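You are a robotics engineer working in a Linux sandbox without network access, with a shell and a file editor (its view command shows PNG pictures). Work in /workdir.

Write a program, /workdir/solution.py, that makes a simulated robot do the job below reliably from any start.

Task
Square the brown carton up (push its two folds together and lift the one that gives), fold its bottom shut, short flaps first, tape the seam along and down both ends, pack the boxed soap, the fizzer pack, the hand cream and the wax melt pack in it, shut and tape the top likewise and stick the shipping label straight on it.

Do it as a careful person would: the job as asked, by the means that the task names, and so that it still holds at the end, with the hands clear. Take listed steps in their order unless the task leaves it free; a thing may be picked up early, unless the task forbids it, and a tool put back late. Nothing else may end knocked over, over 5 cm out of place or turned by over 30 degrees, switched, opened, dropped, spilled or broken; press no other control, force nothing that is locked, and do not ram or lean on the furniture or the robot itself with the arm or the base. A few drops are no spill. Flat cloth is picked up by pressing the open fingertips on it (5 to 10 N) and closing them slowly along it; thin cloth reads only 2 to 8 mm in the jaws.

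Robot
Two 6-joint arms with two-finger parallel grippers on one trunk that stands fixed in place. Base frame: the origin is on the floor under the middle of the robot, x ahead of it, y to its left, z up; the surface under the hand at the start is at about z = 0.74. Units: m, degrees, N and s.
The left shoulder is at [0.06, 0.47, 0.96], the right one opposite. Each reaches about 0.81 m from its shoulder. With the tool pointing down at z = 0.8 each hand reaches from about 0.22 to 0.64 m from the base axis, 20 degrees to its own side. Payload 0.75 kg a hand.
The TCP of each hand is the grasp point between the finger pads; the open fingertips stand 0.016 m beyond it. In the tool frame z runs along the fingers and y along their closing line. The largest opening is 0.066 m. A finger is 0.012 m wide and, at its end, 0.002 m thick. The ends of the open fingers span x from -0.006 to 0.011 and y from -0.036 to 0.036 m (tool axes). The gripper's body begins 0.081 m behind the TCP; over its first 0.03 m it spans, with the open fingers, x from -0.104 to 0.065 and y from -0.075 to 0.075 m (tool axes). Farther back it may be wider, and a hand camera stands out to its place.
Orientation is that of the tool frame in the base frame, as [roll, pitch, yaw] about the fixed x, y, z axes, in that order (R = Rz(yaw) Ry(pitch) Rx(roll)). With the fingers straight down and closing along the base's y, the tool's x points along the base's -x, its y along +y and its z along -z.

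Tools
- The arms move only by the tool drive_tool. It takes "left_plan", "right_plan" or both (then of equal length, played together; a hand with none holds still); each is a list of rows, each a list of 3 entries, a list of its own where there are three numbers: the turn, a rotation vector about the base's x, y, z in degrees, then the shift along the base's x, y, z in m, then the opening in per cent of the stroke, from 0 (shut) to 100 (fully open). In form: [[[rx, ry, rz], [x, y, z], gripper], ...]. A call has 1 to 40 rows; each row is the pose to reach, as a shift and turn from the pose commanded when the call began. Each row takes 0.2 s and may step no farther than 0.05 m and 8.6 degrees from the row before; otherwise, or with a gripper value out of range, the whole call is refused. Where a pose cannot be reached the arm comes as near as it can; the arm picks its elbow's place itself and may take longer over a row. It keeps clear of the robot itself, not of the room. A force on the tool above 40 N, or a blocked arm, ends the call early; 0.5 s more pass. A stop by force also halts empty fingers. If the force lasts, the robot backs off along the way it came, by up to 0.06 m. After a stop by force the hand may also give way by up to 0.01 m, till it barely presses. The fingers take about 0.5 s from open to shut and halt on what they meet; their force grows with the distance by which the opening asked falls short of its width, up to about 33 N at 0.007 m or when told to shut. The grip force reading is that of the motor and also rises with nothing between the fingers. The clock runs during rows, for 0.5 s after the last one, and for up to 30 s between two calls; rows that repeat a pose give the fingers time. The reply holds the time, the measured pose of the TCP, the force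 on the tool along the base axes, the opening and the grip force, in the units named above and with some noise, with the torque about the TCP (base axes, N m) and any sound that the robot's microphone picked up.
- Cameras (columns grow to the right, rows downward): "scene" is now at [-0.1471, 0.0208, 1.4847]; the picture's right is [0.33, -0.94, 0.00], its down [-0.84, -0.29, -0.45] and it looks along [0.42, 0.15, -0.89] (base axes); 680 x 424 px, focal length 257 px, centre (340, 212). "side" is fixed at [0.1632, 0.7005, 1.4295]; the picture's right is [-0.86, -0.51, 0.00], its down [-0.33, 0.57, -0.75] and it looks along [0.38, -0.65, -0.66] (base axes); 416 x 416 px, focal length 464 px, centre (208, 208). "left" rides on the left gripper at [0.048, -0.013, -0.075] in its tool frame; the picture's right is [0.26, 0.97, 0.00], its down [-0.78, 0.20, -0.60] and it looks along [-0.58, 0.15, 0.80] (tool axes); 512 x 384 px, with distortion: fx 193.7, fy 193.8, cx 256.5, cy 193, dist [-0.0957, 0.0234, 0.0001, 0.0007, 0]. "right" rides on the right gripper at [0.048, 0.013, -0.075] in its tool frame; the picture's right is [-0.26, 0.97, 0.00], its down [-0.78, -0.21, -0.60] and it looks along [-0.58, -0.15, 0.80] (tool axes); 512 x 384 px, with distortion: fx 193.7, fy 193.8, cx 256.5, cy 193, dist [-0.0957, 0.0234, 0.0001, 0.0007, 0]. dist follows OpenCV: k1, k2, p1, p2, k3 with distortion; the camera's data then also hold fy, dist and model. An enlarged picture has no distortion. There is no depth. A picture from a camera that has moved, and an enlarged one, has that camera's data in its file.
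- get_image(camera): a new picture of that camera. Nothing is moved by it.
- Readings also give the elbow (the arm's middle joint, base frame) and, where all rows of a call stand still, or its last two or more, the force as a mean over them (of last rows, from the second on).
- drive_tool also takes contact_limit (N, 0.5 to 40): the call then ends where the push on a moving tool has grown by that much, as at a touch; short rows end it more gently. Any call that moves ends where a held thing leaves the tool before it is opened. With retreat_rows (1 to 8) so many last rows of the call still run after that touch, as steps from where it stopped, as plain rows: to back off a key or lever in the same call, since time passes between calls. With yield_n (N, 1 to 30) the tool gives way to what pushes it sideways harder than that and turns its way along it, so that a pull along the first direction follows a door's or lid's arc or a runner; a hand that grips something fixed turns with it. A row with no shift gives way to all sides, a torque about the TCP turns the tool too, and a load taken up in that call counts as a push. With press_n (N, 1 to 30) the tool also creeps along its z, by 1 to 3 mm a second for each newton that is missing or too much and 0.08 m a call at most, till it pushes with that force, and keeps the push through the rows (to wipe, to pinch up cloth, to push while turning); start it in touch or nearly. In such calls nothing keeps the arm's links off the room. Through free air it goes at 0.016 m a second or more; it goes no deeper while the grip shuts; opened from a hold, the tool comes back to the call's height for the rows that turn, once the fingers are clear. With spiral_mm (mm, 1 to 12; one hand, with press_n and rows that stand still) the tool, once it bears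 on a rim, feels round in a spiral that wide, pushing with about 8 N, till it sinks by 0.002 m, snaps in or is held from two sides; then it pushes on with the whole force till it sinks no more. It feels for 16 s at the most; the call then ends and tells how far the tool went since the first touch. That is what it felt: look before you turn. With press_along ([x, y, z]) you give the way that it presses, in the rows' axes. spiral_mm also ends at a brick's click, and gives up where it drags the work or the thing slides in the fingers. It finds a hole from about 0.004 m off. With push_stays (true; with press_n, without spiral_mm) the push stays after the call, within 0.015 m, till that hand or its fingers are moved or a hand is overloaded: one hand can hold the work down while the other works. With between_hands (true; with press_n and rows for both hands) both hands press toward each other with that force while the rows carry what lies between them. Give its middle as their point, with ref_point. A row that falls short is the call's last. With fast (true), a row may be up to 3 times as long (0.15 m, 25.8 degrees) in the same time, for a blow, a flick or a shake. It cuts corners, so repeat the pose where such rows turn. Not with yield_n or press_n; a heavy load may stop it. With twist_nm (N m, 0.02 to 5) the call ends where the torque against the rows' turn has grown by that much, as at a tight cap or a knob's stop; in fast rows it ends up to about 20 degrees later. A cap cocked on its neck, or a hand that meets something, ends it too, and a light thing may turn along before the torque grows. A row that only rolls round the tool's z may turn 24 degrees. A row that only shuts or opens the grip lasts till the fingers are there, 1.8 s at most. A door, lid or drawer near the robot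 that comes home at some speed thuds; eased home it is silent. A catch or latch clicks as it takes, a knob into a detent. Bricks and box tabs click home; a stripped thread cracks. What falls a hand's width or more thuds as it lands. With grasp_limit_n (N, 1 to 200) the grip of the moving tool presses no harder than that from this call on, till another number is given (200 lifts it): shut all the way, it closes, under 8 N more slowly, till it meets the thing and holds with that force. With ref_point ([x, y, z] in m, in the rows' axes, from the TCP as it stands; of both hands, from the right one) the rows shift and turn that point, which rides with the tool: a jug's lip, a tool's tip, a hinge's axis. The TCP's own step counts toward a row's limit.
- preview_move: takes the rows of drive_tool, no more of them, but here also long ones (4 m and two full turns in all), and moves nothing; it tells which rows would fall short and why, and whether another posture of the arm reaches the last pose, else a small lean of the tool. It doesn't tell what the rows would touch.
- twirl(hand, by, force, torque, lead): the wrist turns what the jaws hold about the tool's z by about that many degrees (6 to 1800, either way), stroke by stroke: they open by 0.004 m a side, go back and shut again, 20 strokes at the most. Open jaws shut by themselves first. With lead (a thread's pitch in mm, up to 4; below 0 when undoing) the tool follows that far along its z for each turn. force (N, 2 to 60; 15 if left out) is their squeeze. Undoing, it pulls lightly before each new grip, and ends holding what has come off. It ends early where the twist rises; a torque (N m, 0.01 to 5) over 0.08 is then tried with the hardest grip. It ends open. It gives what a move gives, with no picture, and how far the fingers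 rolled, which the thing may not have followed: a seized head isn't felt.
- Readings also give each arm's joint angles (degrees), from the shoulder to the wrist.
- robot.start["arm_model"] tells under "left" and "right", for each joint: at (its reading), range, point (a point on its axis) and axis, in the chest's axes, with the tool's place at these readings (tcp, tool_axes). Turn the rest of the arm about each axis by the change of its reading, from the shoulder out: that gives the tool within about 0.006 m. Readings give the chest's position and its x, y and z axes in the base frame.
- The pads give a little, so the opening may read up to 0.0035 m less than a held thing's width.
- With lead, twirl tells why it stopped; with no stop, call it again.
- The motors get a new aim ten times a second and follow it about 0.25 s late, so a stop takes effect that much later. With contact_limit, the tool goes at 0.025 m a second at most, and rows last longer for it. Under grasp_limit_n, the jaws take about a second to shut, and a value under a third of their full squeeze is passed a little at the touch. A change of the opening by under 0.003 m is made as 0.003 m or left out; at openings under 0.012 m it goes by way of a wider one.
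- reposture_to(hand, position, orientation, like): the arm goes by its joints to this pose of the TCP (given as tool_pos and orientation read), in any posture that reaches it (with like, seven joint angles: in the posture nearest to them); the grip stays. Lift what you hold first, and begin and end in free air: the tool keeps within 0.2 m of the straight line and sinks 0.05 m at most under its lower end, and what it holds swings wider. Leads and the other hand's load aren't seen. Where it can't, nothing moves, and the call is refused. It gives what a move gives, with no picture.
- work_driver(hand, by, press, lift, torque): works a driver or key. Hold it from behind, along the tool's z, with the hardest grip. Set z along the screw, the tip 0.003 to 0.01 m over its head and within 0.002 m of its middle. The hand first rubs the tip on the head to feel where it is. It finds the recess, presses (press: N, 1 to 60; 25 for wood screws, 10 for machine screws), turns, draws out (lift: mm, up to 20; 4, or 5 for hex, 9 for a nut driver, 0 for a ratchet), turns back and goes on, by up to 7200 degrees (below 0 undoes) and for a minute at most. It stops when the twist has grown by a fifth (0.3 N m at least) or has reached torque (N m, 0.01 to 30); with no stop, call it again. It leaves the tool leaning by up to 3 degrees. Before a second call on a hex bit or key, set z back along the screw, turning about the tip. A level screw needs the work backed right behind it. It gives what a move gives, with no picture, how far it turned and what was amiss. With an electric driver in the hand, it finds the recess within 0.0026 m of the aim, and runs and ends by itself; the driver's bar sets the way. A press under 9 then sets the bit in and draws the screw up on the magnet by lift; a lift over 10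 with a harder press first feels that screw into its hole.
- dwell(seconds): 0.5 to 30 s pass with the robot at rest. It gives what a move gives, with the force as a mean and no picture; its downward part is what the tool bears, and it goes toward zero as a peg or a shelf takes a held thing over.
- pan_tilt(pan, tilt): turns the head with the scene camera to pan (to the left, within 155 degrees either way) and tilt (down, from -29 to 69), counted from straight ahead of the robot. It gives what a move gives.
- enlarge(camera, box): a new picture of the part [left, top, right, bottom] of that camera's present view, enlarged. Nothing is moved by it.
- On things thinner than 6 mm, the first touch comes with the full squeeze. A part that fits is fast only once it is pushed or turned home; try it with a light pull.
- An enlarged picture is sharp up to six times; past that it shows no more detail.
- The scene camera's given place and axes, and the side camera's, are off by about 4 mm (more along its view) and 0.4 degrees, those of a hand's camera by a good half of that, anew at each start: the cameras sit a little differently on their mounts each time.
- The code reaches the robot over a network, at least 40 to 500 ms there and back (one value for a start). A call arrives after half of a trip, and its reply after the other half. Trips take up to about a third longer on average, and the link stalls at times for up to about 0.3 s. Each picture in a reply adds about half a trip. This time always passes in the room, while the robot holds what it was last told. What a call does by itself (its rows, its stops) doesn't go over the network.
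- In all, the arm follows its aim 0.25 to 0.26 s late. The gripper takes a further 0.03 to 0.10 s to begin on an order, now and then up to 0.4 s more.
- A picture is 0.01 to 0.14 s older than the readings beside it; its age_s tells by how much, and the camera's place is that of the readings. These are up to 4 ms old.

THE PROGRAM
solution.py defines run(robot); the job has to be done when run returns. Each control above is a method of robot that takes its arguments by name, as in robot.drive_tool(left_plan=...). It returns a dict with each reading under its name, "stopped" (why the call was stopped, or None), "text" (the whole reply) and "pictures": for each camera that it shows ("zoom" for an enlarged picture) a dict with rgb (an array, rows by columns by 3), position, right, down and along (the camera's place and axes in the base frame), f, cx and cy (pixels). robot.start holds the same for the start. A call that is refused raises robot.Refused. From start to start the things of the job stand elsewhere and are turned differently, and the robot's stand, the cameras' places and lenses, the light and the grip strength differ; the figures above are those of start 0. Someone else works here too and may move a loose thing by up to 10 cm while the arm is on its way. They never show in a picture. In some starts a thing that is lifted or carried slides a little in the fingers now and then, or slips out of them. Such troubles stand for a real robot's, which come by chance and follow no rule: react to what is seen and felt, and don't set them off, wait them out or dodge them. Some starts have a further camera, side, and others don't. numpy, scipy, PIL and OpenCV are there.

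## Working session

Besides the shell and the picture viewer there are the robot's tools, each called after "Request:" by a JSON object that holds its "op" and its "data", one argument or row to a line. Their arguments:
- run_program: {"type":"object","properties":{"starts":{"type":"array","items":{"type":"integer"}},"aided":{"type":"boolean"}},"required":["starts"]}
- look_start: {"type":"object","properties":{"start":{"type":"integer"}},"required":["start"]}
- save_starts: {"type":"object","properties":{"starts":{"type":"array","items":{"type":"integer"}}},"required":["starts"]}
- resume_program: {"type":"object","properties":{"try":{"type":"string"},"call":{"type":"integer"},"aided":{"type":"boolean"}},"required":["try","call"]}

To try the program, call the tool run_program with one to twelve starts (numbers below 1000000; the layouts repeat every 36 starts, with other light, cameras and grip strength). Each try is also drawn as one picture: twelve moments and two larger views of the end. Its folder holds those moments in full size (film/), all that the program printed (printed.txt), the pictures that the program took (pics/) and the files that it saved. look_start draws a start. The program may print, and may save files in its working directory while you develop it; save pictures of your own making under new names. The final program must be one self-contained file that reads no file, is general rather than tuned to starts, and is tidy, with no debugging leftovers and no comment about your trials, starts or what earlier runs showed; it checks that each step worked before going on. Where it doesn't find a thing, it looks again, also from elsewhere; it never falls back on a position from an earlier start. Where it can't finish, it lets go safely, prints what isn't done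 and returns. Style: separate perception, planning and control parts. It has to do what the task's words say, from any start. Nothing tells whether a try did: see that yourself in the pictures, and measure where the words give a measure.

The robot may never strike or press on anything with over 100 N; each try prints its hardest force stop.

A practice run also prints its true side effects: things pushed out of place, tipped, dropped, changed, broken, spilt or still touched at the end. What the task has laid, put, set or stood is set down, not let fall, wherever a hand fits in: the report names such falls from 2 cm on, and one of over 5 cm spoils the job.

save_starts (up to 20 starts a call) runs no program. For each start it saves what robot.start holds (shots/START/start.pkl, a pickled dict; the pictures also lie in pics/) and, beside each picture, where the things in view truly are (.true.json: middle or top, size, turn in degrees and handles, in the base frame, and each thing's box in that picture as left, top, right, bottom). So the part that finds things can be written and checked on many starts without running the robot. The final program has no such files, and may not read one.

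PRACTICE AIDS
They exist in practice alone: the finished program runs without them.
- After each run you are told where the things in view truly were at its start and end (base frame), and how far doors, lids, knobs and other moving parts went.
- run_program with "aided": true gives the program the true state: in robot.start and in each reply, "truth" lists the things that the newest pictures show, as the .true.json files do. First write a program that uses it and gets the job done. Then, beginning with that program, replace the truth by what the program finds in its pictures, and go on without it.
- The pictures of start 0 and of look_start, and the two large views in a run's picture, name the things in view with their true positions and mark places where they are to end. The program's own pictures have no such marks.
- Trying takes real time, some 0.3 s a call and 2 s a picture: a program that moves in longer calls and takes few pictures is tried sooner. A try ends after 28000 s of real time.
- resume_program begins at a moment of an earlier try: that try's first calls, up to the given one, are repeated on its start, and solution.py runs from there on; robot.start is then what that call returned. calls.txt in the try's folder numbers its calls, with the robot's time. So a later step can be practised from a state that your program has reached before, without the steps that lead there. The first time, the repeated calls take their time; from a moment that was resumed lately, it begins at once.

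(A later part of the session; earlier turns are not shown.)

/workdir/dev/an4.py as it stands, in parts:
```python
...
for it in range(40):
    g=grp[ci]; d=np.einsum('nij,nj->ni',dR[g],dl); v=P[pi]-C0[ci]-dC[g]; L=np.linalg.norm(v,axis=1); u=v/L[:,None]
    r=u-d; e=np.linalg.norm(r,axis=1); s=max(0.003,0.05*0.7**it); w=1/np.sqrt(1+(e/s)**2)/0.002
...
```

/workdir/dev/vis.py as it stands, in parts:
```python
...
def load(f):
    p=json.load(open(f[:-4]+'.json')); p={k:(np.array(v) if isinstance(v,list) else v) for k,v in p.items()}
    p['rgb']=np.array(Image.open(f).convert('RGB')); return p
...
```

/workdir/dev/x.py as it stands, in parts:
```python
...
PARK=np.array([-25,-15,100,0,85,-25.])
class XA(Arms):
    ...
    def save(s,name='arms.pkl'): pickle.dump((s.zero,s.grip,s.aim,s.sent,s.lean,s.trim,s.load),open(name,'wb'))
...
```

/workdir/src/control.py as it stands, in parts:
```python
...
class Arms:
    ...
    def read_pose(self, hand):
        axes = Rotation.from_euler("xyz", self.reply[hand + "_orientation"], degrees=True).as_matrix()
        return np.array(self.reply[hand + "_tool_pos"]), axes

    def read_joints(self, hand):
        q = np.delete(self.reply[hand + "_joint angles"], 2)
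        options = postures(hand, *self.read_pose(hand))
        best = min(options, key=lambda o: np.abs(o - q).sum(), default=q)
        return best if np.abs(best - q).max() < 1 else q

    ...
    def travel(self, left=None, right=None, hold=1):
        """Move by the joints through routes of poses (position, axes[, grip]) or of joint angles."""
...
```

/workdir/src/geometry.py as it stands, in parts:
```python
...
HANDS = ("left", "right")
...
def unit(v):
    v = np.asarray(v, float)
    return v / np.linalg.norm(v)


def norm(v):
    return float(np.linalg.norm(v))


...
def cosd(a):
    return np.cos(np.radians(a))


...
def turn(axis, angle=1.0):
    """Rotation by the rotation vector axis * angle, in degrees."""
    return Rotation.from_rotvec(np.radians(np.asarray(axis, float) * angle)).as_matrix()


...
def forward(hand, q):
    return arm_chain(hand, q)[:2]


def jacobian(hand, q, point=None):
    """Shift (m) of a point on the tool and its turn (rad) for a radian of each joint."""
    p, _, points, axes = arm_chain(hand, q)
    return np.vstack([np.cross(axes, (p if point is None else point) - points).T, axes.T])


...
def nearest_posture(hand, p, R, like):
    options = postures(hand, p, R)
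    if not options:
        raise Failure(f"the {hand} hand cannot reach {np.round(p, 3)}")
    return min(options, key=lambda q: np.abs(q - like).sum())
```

View /tmp/a.png

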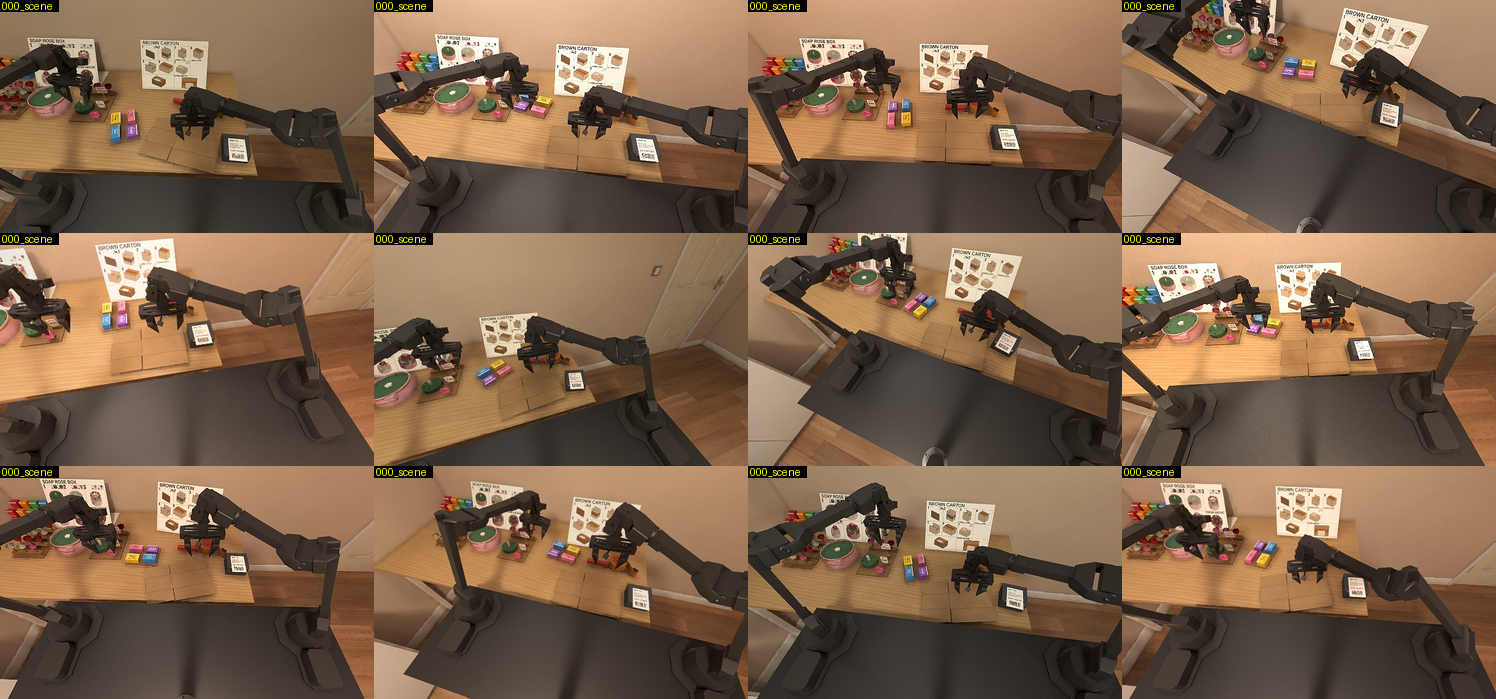

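```bash
cd /workdir; cat > src/vision.py <<'E'
from control import *
import cv2
from scipy import sparse
from scipy.sparse.linalg import spsolve

# ======================================================================
# Perception: cameras and their calibration
# ======================================================================


def upright_axes(M):
    return Rotation.from_matrix(M).as_matrix()


class View:
    """A picture with the place, axes (right, down, along) and lens of its camera."""

    def __init__(self, camera, picture):
        self.camera = camera
        self.rgb = np.asarray(picture["rgb"])
        self.place = np.array(picture["position"], float)
        self.axes = upright_axes(np.column_stack([picture["right"], picture["down"], picture["along"]]))
        self.focal = np.array([picture["f"], picture.get("fy", picture["f"])])
        self.middle = np.array([picture["cx"], picture["cy"]])
        self.dist = np.array(picture.get("dist", np.zeros(5)), float)
        self.size = np.array(self.rgb.shape[1::-1])

    def project(self, points):
        d = (np.asarray(points, float) - self.place) @ self.axes
        depth = np.maximum(d[..., 2], 1e-3)
        x, y = d[..., 0] / depth, d[..., 1] / depth
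        k1, k2, p1, p2, k3 = self.dist
        r = x * x + y * y
        s = 1 + k1 * r + k2 * r * r + k3 * r ** 3
        bent = np.stack([x * s + 2 * p1 * x * y + p2 * (r + 2 * x * x), y * s + p1 * (r + 2 * y * y) + 2 * p2 * x * y], -1)
        return self.middle + self.focal * bent

    def own_rays(self, pixels):
        """Unit rays through pixels, in the camera's axes."""
        flat = ((np.asarray(pixels, float) - self.middle) / self.focal).reshape(-1, 1, 2)
        if self.dist.any():
            flat = cv2.undistortPointsIter(flat, np.eye(3), self.dist, None, None, (cv2.TERM_CRITERIA_COUNT, 20, 0))
        rays = np.column_stack([flat[:, 0], np.ones(len(flat))])
        return (rays / np.linalg.norm(rays, axis=1, keepdims=True)).reshape(np.shape(pixels)[:-1] + (3,))

    def on_plane(self, pixels, point, normal=Z):
        rays = self.own_rays(pixels) @ self.axes.T
        return self.place + rays * ((point - self.place) @ normal / (rays @ normal))[..., None]

    def inside(self, pixels, margin=1):
        return ((pixels > margin) & (pixels < self.size - margin)).all(-1)

    def sample(self, points, image=None):
        """Colours (or the values of an image of the picture's size) where a grid of points shows."""
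        uv = (self.project(points) - 0.5).astype(np.float32)
        return cv2.remap(self.rgb if image is None else image, uv[..., 0], uv[..., 1], cv2.INTER_LINEAR,
                         borderMode=cv2.BORDER_REPLICATE)


class Cameras:
    """Takes pictures and puts their cameras where they truly are."""

    def __init__(self, robot, arms):
        self.robot, self.arms = robot, arms
        self.mount, self.whole = {}, {}
        self.error = {c: np.zeros(6) for c in HANDS + ("scene",)}
        for h in HANDS:
            p, R = arms.read_pose(h)
            view = View(h, robot.start["pictures"][h])
            self.mount[h] = R.T @ (view.place - p), R.T @ view.axes

    def raw(self, camera, box=None):
        if box is None:
            view = View(camera, self.robot.get_image(camera=camera)["pictures"][camera])
        else:
            view = View(camera, self.robot.enlarge(camera=camera, box=[int(round(b)) for b in box])["pictures"]["zoom"])
        view.told = view.place, view.axes
        if camera in HANDS:
            view.joints = self.arms.read_joints(camera)
            p, R = forward(camera, view.joints)
            offset, axes = self.mount[camera]
            view.lens_axes = R.T @ view.axes
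            view.joints = nearest_posture(camera, view.place - R @ offset, R, view.joints) \
                if norm(p + R @ offset - view.place) < 0 else view.joints
        return view
E
python3 - <<'E'
import pickle
s=pickle.load(open('/workdir/shots/2/start.pkl','rb'))
print(s.keys()); print(s['left_tool_pos'],s['left_orientation'],s['left_joint angles']); print({k:v for k,v in s['pictures']['left'].items() if k!='rgb'})
E
ls runs/016_start2/pics | head; cat runs/016_start2/pics/$(ls runs/016_start2/pics | grep json | grep -v true | sed -n 3p); ls runs/024_start2/pics | head -30
```

```text
dict_keys(['stopped', 'text', 'clock', 'left_tool_pos', 'left_orientation', 'left_force', 'left_wrist_torque', 'left_grip_width', 'left_grip_force', 'left_joint angles', 'left_elbow', 'right_tool_pos', 'right_orientation', 'right_force', 'right_wrist_torque', 'right_grip_width', 'right_grip_force', 'right_joint angles', 'right_elbow', 'chest position', 'chest axes', 'head pan, tilt', 'pictures', 'arm_model'])
[0.3647, 0.4476, 0.9769] [180.0, -1.1, -180.0] [4.2, -7.0, 0.0, 114.1, 0.0, 74.0, 4.1]
{'position': array([0.3179, 0.4342, 1.0514]), 'right': array([-0.2547,  0.967 ,  0.0058]), 'down': array([0.7864, 0.2037, 0.5832]), 'along': array([ 0.5627,  0.1531, -0.8124]), 'f': 193.7, 'cx': 256.5, 'cy': 193.0, 'fy': 193.8, 'dist': array([-0.0957,  0.0234,  0.0001,  0.0007,  0.    ]), 'model': 'radial', 'age_s': 0.03}
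000_left.json
000_left.png
000_right.json
000_right.png
000_scene.json
000_scene.png
000_side.json
000_side.png
004_scene.json
004_scene.png
{"position": [-0.132, -0.0006, 1.4973], "right": [-0.008, -1.0, 0.0], "down": [-0.7971, 0.0064, -0.6038], "along": [0.6037, -0.0048, -0.7972], "f": 335.9, "cx": 340.0, "cy": 212.0, "age_s": 0.022}015_left.json
015_left.png
024_scene.json
024_scene.png
025_zoom.json
025_zoom.png
027_zoom.json
027_zoom.png
029_zoom.json
029_zoom.png
032_zoom.json
032_zoom.png
034_zoom.json
034_zoom.png
036_zoom.json
036_zoom.png
```

```bash
cd /workdir; cat runs/024_start2/pics/024_scene.json; echo; cat runs/024_start2/pics/025_zoom.json; echo; cat runs/024_start2/pics/027_zoom.json; python3 -c "
from PIL import Image
print(Image.open('runs/024_start2/pics/025_zoom.png').size)"; grep -l '"fy"' runs/*/pics/*zoom.json | head -3; python3 - <<'E'
import json,glob,numpy as np
for f in sorted(glob.glob('/workdir/shots/*/pics/000_scene.json')):
    j=json.load(open(f)); print(f.split('/')[3],j['f'],j['position'],'dist' in j, end=' | ')
    j=json.load(open(f.replace('scene','left'))); print(j['f'],j['cx'],j['cy'])
E
```

```text
{"position": [-0.1277, 0.007, 1.504], "right": [0.0886, -0.9961, -0.0001], "down": [-0.739, -0.0657, -0.6705], "along": [0.6678, 0.0595, -0.7419], "f": 335.9, "cx": 340.0, "cy": 212.0, "age_s": 0.024}
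{"position": [-0.1277, 0.007, 1.504], "right": [0.0886, -0.9961, -0.0001], "down": [-0.739, -0.0657, -0.6705], "along": [0.6678, 0.0595, -0.7419], "f": 2537.6, "cx": 196.4, "cy": -143.1, "age_s": 0.048}
{"position": [-0.1278, 0.0069, 1.504], "right": [0.0886, -0.9961, -0.0001], "down": [-0.739, -0.0657, -0.6705], "along": [0.6679, 0.0595, -0.7419], "f": 2537.6, "cx": 196.4, "cy": -158.2, "age_s": 0.032}(680, 424)
0 257.2 [-0.1471, 0.0208, 1.4847] False | 193.7 256.5 193.0
1 328.7 [-0.1269, 0.0029, 1.5048] False | 193.7 256.5 193.0
10 273.8 [-0.1283, 0.0133, 1.5043] False | 193.7 256.5 193.0
11 264.6 [-0.1247, -0.0246, 1.5153] False | 193.7 256.5 193.0
12 335.4 [-0.1369, -0.006, 1.4918] False | 193.7 256.5 193.0
13 274.2 [-0.1433, 0.0259, 1.49] False | 193.7 256.5 193.0
14 284.2 [-0.1341, -0.0043, 1.4949] False | 193.7 256.5 193.0
15 268.9 [-0.1323, 0.0057, 1.4974] False | 193.7 256.5 193.0
16 261.8 [-0.1318, -0.0261, 1.5039] False | 193.7 256.5 193.0
17 288.6 [-0.136, 0.0019, 1.4926] False | 193.7 256.5 193.0
18 280.3 [-0.1362, 0.0185, 1.495] False | 193.7 256.5 193.0
19 292.6 [-0.1348, 0.0157, 1.4958] False | 193.7 256.5 193.0
2 335.9 [-0.132, -0.0006, 1.4973] False | 193.7 256.5 193.0
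20 301.3 [-0.131, 0.0096, 1.4995] False | 193.7 256.5 193.0
21 303.1 [-0.1333, 0.0059, 1.496] False | 193.7 256.5 193.0
22 311.5 [-0.143, -0.013, 1.4866] False | 193.7 256.5 193.0
3 322.1 [-0.1281, 0.0088, 1.5035] False | 193.7 256.5 193.0
4 338.6 [-0.132, -0.0055, 1.4974] False | 193.7 256.5 193.0
5 305.7 [-0.1289, 0.0036, 1.5017] False | 193.7 256.5 193.0
6 275.7 [-0.1308, 0.0157, 1.5012] False | 193.7 256.5 193.0
7 300.3 [-0.1462, 0.0262, 1.4874] False | 193.7 256.5 193.0
8 324.1 [-0.1371, -0.0123, 1.4924] False | 193.7 256.5 193.0
9 279.2 [-0.1271, 0.0082, 1.505] False | 193.7 256.5 193.0
```

```bash
cd /workdir; cat > src/vision.py <<'E'
from control import *
import cv2
from scipy import sparse
from scipy.sparse.linalg import spsolve

# ======================================================================
# Perception: cameras and their calibration
# ======================================================================


class View:
    """A picture with the place, axes (right, down, along) and lens of its camera."""

    def __init__(self, camera, picture):
        self.camera = camera
        self.rgb = np.asarray(picture["rgb"])
        self.place = np.array(picture["position"], float)
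        self.axes = Rotation.from_matrix(np.column_stack([picture[k] for k in ("right", "down", "along")])).as_matrix()
        self.told = self.place, self.axes
        self.joints = None
        self.focal = np.array([picture["f"], picture.get("fy", picture["f"])])
        self.middle = np.array([picture["cx"], picture["cy"]])
        self.dist = np.array(picture.get("dist", np.zeros(5)), float)
        self.size = np.array(self.rgb.shape[1::-1])

    def project(self, points):
        d = (np.asarray(points, float) - self.place) @ self.axes
        depth = np.maximum(d[..., 2], 1e-3)
        x, y = d[..., 0] / depth, d[..., 1] / depth
        k1, k2, p1, p2, k3 = self.dist
        r = x * x + y * y
        s = 1 + k1 * r + k2 * r * r + k3 * r ** 3
        bent = np.stack([x * s + 2 * p1 * x * y + p2 * (r + 2 * x * x), y * s + p1 * (r + 2 * y * y) + 2 * p2 * x * y], -1)
        return self.middle + self.focal * bent

    def own_rays(self, pixels):
        """Unit rays through pixels, in the camera's axes."""
        flat = ((np.asarray(pixels, float) - self.middle) / self.focal).reshape(-1, 1, 2)
        if self.dist.any():
            flat = cv2.undistortPointsIter(flat, np.eye(3), self.dist, None, None, (cv2.TERM_CRITERIA_COUNT, 20, 0))
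        rays = np.column_stack([flat[:, 0], np.ones(len(flat))])
        return (rays / np.linalg.norm(rays, axis=1, keepdims=True)).reshape(np.shape(pixels)[:-1] + (3,))

    def on_plane(self, pixels, point, normal=Z):
        rays = self.own_rays(pixels) @ self.axes.T
        return self.place + rays * ((point - self.place) @ normal / (rays @ normal))[..., None]

    def inside(self, pixels, margin=1):
        return ((pixels > margin) & (pixels < self.size - margin)).all(-1)

    def sample(self, points, image=None):
        """Colours (or values of an image of the picture's size) where a grid of points shows."""
        uv = (self.project(points) - 0.5).astype(np.float32)
        return cv2.remap(self.rgb if image is None else image, uv[..., 0], uv[..., 1], cv2.INTER_LINEAR,
                         borderMode=cv2.BORDER_REPLICATE)


class Cameras:
    """Takes pictures and puts their cameras where they truly are."""

    def __init__(self, robot, arms):
        self.robot, self.arms = robot, arms
        self.error = {camera: np.zeros(6) for camera in HANDS + ("scene",)}  # shift (m) and turn (degrees)
        self.mount, self.whole = {}, None
        for h in HANDS:
            p, R = arms.read_pose(h)
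            view = View(h, robot.start["pictures"][h])
            self.mount[h] = R.T @ (view.place - p), R.T @ view.axes

    def locate(self, view):
        error = self.error[view.camera]
        if view.camera in HANDS:
            p, R = forward(view.camera, view.joints + self.arms.zero[view.camera])
            offset, axes = self.mount[view.camera]
            view.place, view.axes = p + R @ (offset + error[:3]), R @ turn(error[3:]) @ axes
        else:
            view.place, view.axes = view.told[0] + error[:3], turn(error[3:]) @ view.told[1]
        return view

    def take(self, camera, box=None):
        if box is None:
            view = View(camera, self.robot.get_image(camera=camera)["pictures"][camera])
        else:
            view = View(camera, self.robot.enlarge(camera=camera, box=[int(round(b)) for b in box])["pictures"]["zoom"])
        if camera in HANDS:
            offset, axes = self.mount[camera]
            R = view.axes @ axes.T
            view.joints = nearest_posture(camera, view.place - R @ offset, R, self.arms.read_joints(camera))
        elif box is None:
            self.whole = view
        return self.locate(view)

    def close_up(self, point, width):
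        """The scene camera's enlarged picture of a patch that wide round a point."""
        whole = self.locate(self.whole)
        half = min(0.5, whole.focal[0] * width / norm(point - whole.place) / whole.size[0] / 2) * whole.size
        middle = np.clip(whole.project(point), half, whole.size - half)
        return self.take("scene", np.r_[middle - half, middle + half])


def features(view):
    """Rays and descriptors of the picture's distinct spots, leaving out the robot's dark hands."""
    dark = cv2.morphologyEx((view.rgb.max(2) < 70).astype(np.uint8), cv2.MORPH_OPEN, np.ones((7, 7)))
    mask = 1 - cv2.dilate(dark, np.ones((11, 11))) if view.camera in HANDS else None
    grey = cv2.cvtColor(view.rgb, cv2.COLOR_RGB2GRAY)
    spots, marks = cv2.SIFT_create(1200, contrastThreshold=0.02).detectAndCompute(grey, mask)
    if len(spots) < 2:
        return np.zeros((0, 3)), np.zeros((0, 128))
    return view.own_rays(np.array([s.pt for s in spots]) + 0.25), np.sqrt(marks / marks.sum(1, keepdims=True))


def matches(first, second):
    """Pairs of rays, of two pictures, that show the same spot."""
    if min(len(first[0]), len(second[0])) < 10:
        return []
    distance = np.sqrt(np.maximum(2 - 2 * first[1] @ second[1].T, 0))
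    best, two = distance.argmin(1), np.partition(distance, 1, axis=1)
    good = (two[:, 0] < 0.75 * two[:, 1]) & (distance.argmin(0)[best] == np.arange(len(best)))
    a, b = first[0][good], second[0][best[good]]
    if len(a) < 10:
        return []
    _, kept = cv2.findEssentialMat(a[:, :2] / a[:, 2:], b[:, :2] / b[:, 2:], np.eye(3), cv2.RANSAC, 0.999, 0.005)
    if kept is None or kept.sum() < 10:
        return []
    return list(zip(a[kept.ravel() > 0], b[kept.ravel() > 0]))


def tracks(views):
    """Spots seen in three pictures or more: picture, spot and ray of each sighting, and the spots' places."""
    found, parent = [features(view) for view in views], {}

    def root(key):
        while parent.setdefault(key, key) != key:
            key = parent[key]
        return key

    for j, view in enumerate(views):
        for i in range(j):
            if view.camera in HANDS or views[i].camera in HANDS:
                for a, b in matches(found[i], found[j]):
                    parent[root((i, *a))] = root((j, *b))
    groups = {}
    for key in list(parent):
        groups.setdefault(root(key), []).append(key)
    sightings, places = [], []
    for group in groups.values():
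        if len(group) < 3 or len({key[0] for key in group}) < len(group):
            continue
        origins = np.array([views[key[0]].place for key in group])
        rays = np.array([views[key[0]].axes @ key[1:] for key in group])
        across = np.eye(3) - rays[:, :, None] * rays[:, None, :]
        if np.linalg.eigvalsh(across.sum(0))[0] < 0.02:
            continue
        place = np.linalg.solve(across.sum(0), np.einsum("nij,nj->i", across, origins))
        if all(unit(place - o) @ ray > cosd(9) for o, ray in zip(origins, rays)):
            sightings += [(key[0], len(places), *key[1:]) for key in group]
            places.append(place)
    table = np.array(sightings).reshape(-1, 5)
    return table[:, 0].astype(int), table[:, 1].astype(int), table[:, 2:], np.array(places)


def calibrate(cameras, views):
    """Bundle adjustment for the joints' zeros and the cameras' mounts; gives the good sightings of each view."""
    seen_in, spot, own_rays, places = tracks(views)
    if len(places) < 20:
        return np.zeros(len(views), int)
    first = {"left": 0, "right": 12, "scene": 24}
    spread = np.r_[np.tile([1.0, 1.0, 1.0, 2.5, 2.5, 2.5] + [0.003] * 3 + [0.3] * 3, 2), [0.005] * 3, [0.5] * 3,
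                   np.concatenate([np.repeat([0.001, 0.18] if v.camera in HANDS else [2e-5, 0.005], 3) for v in views])]
    values, count, scale = np.zeros(len(spread)), len(spot), np.repeat([1, np.pi / 180], 3)
    for step in range(25):
        for h in HANDS:
            cameras.arms.zero[h], cameras.error[h] = values[first[h]:first[h] + 12].reshape(2, 6).copy()
        cameras.error["scene"] = values[24:30].copy()
        effect = np.zeros((len(views), 6, len(values)))
        for i, view in enumerate(views):
            cameras.locate(view)
            k, own = first[view.camera], 30 + 6 * i
            view.place, view.axes = view.place + values[own:own + 3], turn(values[own + 3:own + 6]) @ view.axes
            effect[i, :, own:own + 6] = np.diag(scale)
            if view.camera in HANDS:
                q = view.joints + cameras.arms.zero[view.camera]
                effect[i, :, k:k + 6] = np.radians(jacobian(view.camera, q, view.place))
                effect[i, :, k + 6:k + 12] = np.kron(np.eye(2), forward(view.camera, q)[1]) * scale
            else:
                effect[i, :, k:k + 6] = np.diag(scale)
        rays = np.einsum("nij,nj->ni", np.array([v.axes for v in views])[seen_in], own_rays)
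        towards = places[spot] - np.array([v.place for v in views])[seen_in]
        far = np.linalg.norm(towards, axis=1, keepdims=True)
        towards /= far
        miss = np.linalg.norm(towards - rays, axis=1)
        weight = 1 / np.hypot(1, miss / max(0.003, 0.05 * 0.7 ** step)) / 0.002
        across = (np.eye(3) - towards[:, :, None] * towards[:, None, :]) / far[:, :, None]
        blocks = np.concatenate([-across, np.cross(np.eye(3), rays[:, None, :]), across], 2) * weight[:, None, None]
        columns = np.hstack([seen_in[:, None] * 6 + np.arange(6), 6 * len(views) + spot[:, None] * 3 + np.arange(3)])
        slope = sparse.csr_matrix((blocks.ravel(), (np.repeat(np.arange(3 * count), 9), np.repeat(columns, 3, 0).ravel())))
        slope = slope @ sparse.block_diag([sparse.csr_matrix(effect.reshape(-1, len(values))), sparse.eye(places.size)])
        prior = np.r_[spread ** -2, np.ones(places.size)]
        pull = slope.T @ ((towards - rays) * weight[:, None]).ravel() + prior * np.r_[values, np.zeros(places.size)]
        change = spsolve((slope.T @ slope + sparse.diags(prior)).tocsc(), -pull)
        values, places = values + change[:len(values)], places + change[len(values):].reshape(-1, 3)
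    return np.bincount(seen_in[miss < 0.006], minlength=len(views))
E
cat > dev/hull.py <<'E'
from x import *
HULL=np.array([[x,y,.017] for x in(-.005,.008) for y in(-.036,.036)]+[[x,y,z] for x in(-.024,.017) for y in(-.077,.077) for z in(-.072,-.1)]+[[.065,y,z] for y in(-.03,.03) for z in(-.07,-.1)]+[[-.105,y,z] for y in(-.028,.028) for z in(-.095,-.14)]+[[x,y,-.2] for x in(-.03,.03) for y in(-.03,.03)])
def hull(p,R): return p+HULL@R.T
E
cat > /tmp/o.py <<'E'
import sys; sys.path.insert(0,'/workdir/dev')
from hull import *
import itertools
Q=np.array([[4,-6,115,42,63,-139],[10,18,106,63,56,-133],[67,48,54,-86,79,-131],[13,11,112,76,47,-120],[75,53,56,-93,87,-12],[10,-38,140,41,49,38],[-7,23,107,81,87,49],[64,37,57,-61,62,132]],float)
Q=np.vstack([Q,PARK])
for q in Q:
    p,R=forward('left',q); H=hull(p,R); print(q,p.round(2),R[:,2].round(1),H.min(0).round(2),H.max(0).round(2))
n=len(Q); C=np.zeros((n,n)); Zm=C.copy()
for i in range(n):
  for j in range(n):
    H=np.vstack([hull(*forward('left',Q[i]+t*(Q[j]-Q[i]))) for t in np.linspace(0,1,20)])
    Zm[i,j]=H[:,2].min(); C[i,j]=np.abs(Q[j]-Q[i]).max()+1000*(H[:,2].min()<.87)+1000*(H[:,0].max()>.62)
best=min(itertools.permutations(range(8)),key=lambda s:sum(C[a,b] for a,b in zip((8,)+s,s+(8,))))
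print(best,[(C[a,b],Zm[a,b].round(2)) for a,b in zip((8,)+best,best+(8,))])
E
python3 /tmp/o.py
```

```text
[   4.   -6.  115.   42.   63. -139.] [0.41 0.33 1.01] [ 0.2 -0.6 -0.8] [0.29 0.3  0.98] [0.46 0.48 1.19]
[  10.   18.  106.   63.   56. -133.] [0.48 0.25 0.93] [ 0.1 -0.8 -0.6] [0.38 0.23 0.91] [0.55 0.42 1.11]
[  67.   48.   54.  -86.   79. -131.] [0.47 0.   1.03] [ 1.   0.2 -0.1] [ 0.27 -0.09  0.96] [0.49 0.08 1.11]
[  13.   11.  112.   76.   47. -120.] [0.48 0.23 0.98] [ 0.3 -0.8 -0.5] [0.37 0.2  0.95] [0.53 0.41 1.14]
[ 75.  53.  56. -93.  87. -12.] [ 0.4  -0.03  1.  ] [1.  0.2 0. ] [ 0.2  -0.16  0.92] [0.42 0.02 1.07]
[ 10. -38. 140.  41.  49.  38.] [0.3  0.33 1.03] [ 0.4 -0.6 -0.7] [0.18 0.3  0.99] [0.35 0.49 1.2 ]
[ -7.  23. 107.  81.  87.  49.] [0.47 0.32 0.99] [ 0.1 -1.  -0.2] [0.39 0.3  0.9 ] [0.54 0.53 1.07]
[ 64.  37.  57. -61.  62. 132.] [ 0.47 -0.02  1.05] [ 0.9 -0.1 -0.5] [ 0.27 -0.08  1.01] [0.5  0.09 1.19]
[-25. -15. 100.   0.  85. -25.] [0.34 0.6  1.09] [ 0.2  0.1 -1. ] [0.26 0.52 1.07] [0.43 0.67 1.3 ]
(3, 1, 0, 2, 4, 7, 5, 6) [(np.float64(95.0), np.float64(0.95)), (np.float64(13.0), np.float64(0.91)), (np.float64(24.0), np.float64(0.91)), (np.float64(128.0), np.float64(0.93)), (np.float64(119.0), np.float64(0.9)), (np.float64(144.0), np.float64(0.92)), (np.float64(102.0), np.float64(0.99)), (np.float64(61.0), np.float64(0.9)), (np.float64(81.0), np.float64(0.9))]
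```

```bash
cd /workdir; cat > src/survey.py <<'E'
from vision import *

PARK = np.array([-25.0, -15, 100, 0, 85, -25])
SURVEY_POSTURES = np.array([[13.0, 11, 112, 76, 47, -120], [10, 18, 106, 63, 56, -133], [4, -6, 115, 42, 63, -139],
                            [67, 48, 54, -86, 79, -131], [75, 53, 56, -93, 87, -12], [64, 37, 57, -61, 62, 132],
                            [10, -38, 140, 41, 49, 38], [-7, 23, 107, 81, 87, 49]])
SURVEY_PATCHES = np.array([[0.8, 0.0, 0.88], [0.58, 0.3, 0.76], [0.4, -0.24, 0.79], [0.35, 0.05, 0.74],
                           [0.6, -0.02, 0.76], [0.6, 0.6, 0.79]])


def survey(robot, arms, cameras):
    """Look at the bench from all round, and learn from that where the hands and cameras truly are."""
    arms.reply = robot.pan_tilt(pan=5, tilt=50)
    arms.travel(left=[PARK], right=[PARK])
    cameras.take("scene")
    views = [cameras.close_up(point, 0.45) for point in SURVEY_PATCHES]
    for h in HANDS:
        for posture in SURVEY_POSTURES:
            arms.travel(**{h: [posture]}, hold=2)
            views.append(cameras.take(h))
        arms.travel(**{h: [PARK]})
    support = calibrate(cameras, views)
    for h in HANDS:
        arms.aim[h] = arms.aim[h] + arms.zero[h]
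    return views, support
E
cat > solution.py <<'E'
import sys; sys.path.insert(0,'/workdir/dev')
from x import *
from survey import *
import time
def run(robot):
    b=XA(robot); c=Cameras(robot,b); t=time.process_time()
    views,sup=survey(robot,b,c)
    print('cpu',round(time.process_time()-t,1),'clock',b.reply['clock'],sup)
    for h in HANDS: print(h,b.zero[h].round(2),(c.error[h]*[1e3,1e3,1e3,1,1,1]).round(1))
    print((c.error['scene']*[1e3,1e3,1e3,1,1,1]).round(1))
    c.take('scene'); tr=robot.get_image(camera='scene')['truth']
    b.save(); pickle.dump((c.error,c.mount,c.whole),open('cams.pkl','wb')); pickle.dump((views,tr),open('views.pkl','wb'))
E
```

```text
(no output)
```

Request:
{"op": "run_program", "data": {
  "starts": [2],
  "aided": true
}}

```text
start 2: the program ran to its end; ended at 100 s after 45 calls; force stops 0; side effects: none; picture: runs/026_start2/film.png
truly, at the start (base frame, m): brown carton middle [0.343, 0.183, 0.742], turned -87.0 degrees; boxed soap middle [0.705, 0.406, 0.763], turned 171.0 degrees; brown carton inside top [0.298, 0.18, 0.818], turned -87.0 degrees; fizzer pack middle [0.603, 0.423, 0.767], turned 171.0 degrees; hand cream middle [0.69, 0.325, 0.764], turned 171.0 degrees; wax melt pack middle [0.587, 0.344, 0.761], turned 171.0 degrees; shipping label middle [0.366, -0.224, 0.815], turned -88.0 degrees; pink rosette middle [0.488, 0.524, 0.786], turned -90.0 degrees; brown carton back bottom flap middle [0.262, 0.028, 0.751], turned to 0.0 degrees (shut 90.0, open 0.0); brown carton back wall middle [0.351, 0.033, 0.751], turned to 178.0 degrees (shut 90.0, open 0.0); hat box price card middle [0.562, 0.52, 0.783], turned -90.0 degrees; brown carton back top flap middle [0.44, 0.038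, 0.751], turned to 0.0 degrees (shut 90.0, open 0.0); brown carton front bottom flap middle [0.254, 0.178, 0.742], turned to 0.0 degrees (shut 90.0, open 0.0); brown carton left bottom flap middle [0.256, 0.213, 0.748], turned to 0.0 degrees (shut 90.0, open 0.0); greeting card pick middle [0.628, 0.522, 0.805], turned -90.0 degrees; brown carton left wall middle [0.341, 0.218, 0.748], turned to 2.0 degrees (shut 90.0, open 0.0)
truly, at the end (base frame, m): brown carton middle [0.343, 0.183, 0.742], turned -87.0 degrees; boxed soap middle [0.705, 0.406, 0.763], turned 171.0 degrees; brown carton inside top [0.298, 0.18, 0.818], turned -87.0 degrees; fizzer pack middle [0.603, 0.423, 0.767], turned 171.0 degrees; hand cream middle [0.69, 0.325, 0.764], turned 171.0 degrees; wax melt pack middle [0.587, 0.344, 0.761], turned 171.0 degrees; shipping label middle [0.366, -0.224, 0.815], turned -88.0 degrees; pink rosette middle [0.488, 0.524, 0.786], turned -90.0 degrees; hat box price card middle [0.562, 0.52, 0.783], turned -90.0 degrees; greeting card pick middle [0.628, 0.522, 0.805], turned -90.0 degrees; green foam riser middle [0.568, 0.627, 0.777], turned -90.0 degrees; trimmings board middle [0.598, 0.585, 0.759], turned -90.0 degrees
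truly, parts that move: brown carton back bottom flap turns from 90 (shut) to 0 (open) degrees: 0 at the start, 0 to 0 on the way, 0 at the end; brown carton back wall turns from 90 (shut) to 0 (open) degrees: 178 at the start, 178 to 178 on the way, 178 at the end; brown carton back top flap turns from 90 (shut) to 0 (open) degrees: 0 at the start, 0 to 0 on the way, 0 at the end; brown carton front bottom flap turns from 90 (shut) to 0 (open) degrees: 0 at the start, 0 to 0 on the way, 0 at the end; brown carton left bottom flap turns from 90 (shut) to 0 (open) degrees: 0 at the start, 0 to 0 on the way, 0 at the end; brown carton left wall turns from 90 (shut) to 0 (open) degrees: 2 at the start, 2 to 2 on the way, 2 at the end; brown carton left top flap turns from 90 (shut) to 0 (open) degrees: 0 at the start, 0 to 0 on the way, 0 at the end; brown carton front top flap turns from 90 (shut) to 0 (open) degrees: 0 at the start, 0 to 0 on the way, 0 at the end
cpu 5.0 clock 95.2 [ 64   0   2   0   2   0  94  86  86 146 123 130  66  40  73  71  74 133  98 122  82  42]
left [-0.71 -0.36  0.3   1.69 -2.2   0.68] [-2.3  1.3 -3.9 -0.   0.4 -0. ]
right [-0.63 -0.19 -0.    1.71 -1.54  0.91] [ 5.8  0.7 -0.4  0.1  0.1  0. ]
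[ 0.6  0.4 -1.4  0.3 -0.  -0.4]
```

```bash
cd /workdir
cat dev/lay.py | head -50; python3 - <<'E'
import pickle
L=pickle.load(open('/workdir/dev/layouts.pkl','rb')); print({k:v for k,v in L[2].items()})
E
```

```text
import json,glob,cv2,numpy as np
from vis import *
L={}
for s in range(23):
    d={}
    for f in glob.glob(f'../shots/{s}/pics/*.true.json')+glob.glob(f'../runs/006_start{s}/pics/*.true.json'):
        t=json.load(open(f)); t=t if isinstance(t,list) else t.get('things',t)
        for x in t:
            if 'size' in x and 'centre' in x: d[x['name']]=x
    red=[]
    for c in('scene','side','left','right'):
        try: p=load(f'../shots/{s}/pics/000_{c}.png')
        except: continue
        im=p['rgb'].astype(float); m=(im[...,0]>2.6*im[...,1])&(im[...,0]>2.6*im[...,2])&(im[...,0]>80)
        v,u=np.nonzero(m)
        if len(u) and c in('scene','side'):
            P=onplane(p,np.c_[u,v]+.5,0.785); red.append(P[(P[:,0]>.4)&(P[:,0]<.8)&(abs(P[:,1])<.3)])
    L[s]=(d,np.vstack(red) if red else np.zeros((0,3)))
import pickle; pickle.dump(L,open('/workdir/dev/layouts.pkl','wb'))
S=300;W=np.full((4*215,6*290,3),255,np.uint8)
for s,(d,red) in L.items():
    o=np.array([(s%6)*290+165,(s//6)*215+258]); px=lambda P:(o+np.c_[-P[:,1],-P[:,0]]*S).astype(np.int32)
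    for n,x in d.items():
        c=np.array(x['centre'][:2]);a=np.radians(x['yaw']);R=np.array([[np.cos(a),-np.sin(a)],[np.sin(a),np.cos(a)]]);h=np.array(x['size'][:2])/2
        if c[1]>0.58 or c[0]>0.85: continue
        q=np.array([[-1,-1],[1,-1],[1,1],[-1,1]])*h
        if n=='brown carton': q=np.array([[-.11,-.125],[.26,-.125],[.26,.125],[-.11,.125]])
        col=(0,100,180) if n=='brown carton' else (0,0,255) if 'gun' in n else (0,160,0) if n in('boxed soap','fizzer pack','hand cream','wax melt pack') else (200,0,0) if 'label' in n else (150,150,150)
        cv2.polylines(W,[px(c+q@R.T)],True,col,1)
    for u,v in px(red): W[v,u]=(0,0,255)
    cv2.polylines(W,[px(np.array([[.178,.5],[.178,-.4]]))],False,(0,0,0)); cv2.circle(W,tuple(px(np.array([[.3,0]]))[0]),2,(0,0,0),-1)
    cv2.putText(W,str(s),tuple(o+[-160,-60]),0,.5,(0,0,0))
cv2.imwrite('/tmp/a.png',W)Traceback (most recent call last):
  File "<stdin>", line 2, in <module>
AttributeError: 'tuple' object has no attribute 'items'
```

```bash
cd /workdir/dev; python3 lay.py; ls ../runs/002_start0/pics | grep png | head -30
```

```text
000_left.png
000_right.png
000_scene.png
000_side.png
003_scene.png
004_zoom.png
005_zoom.png
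006_zoom.png
007_zoom.png
008_zoom.png
009_zoom.png
010_zoom.png
011_zoom.png
```

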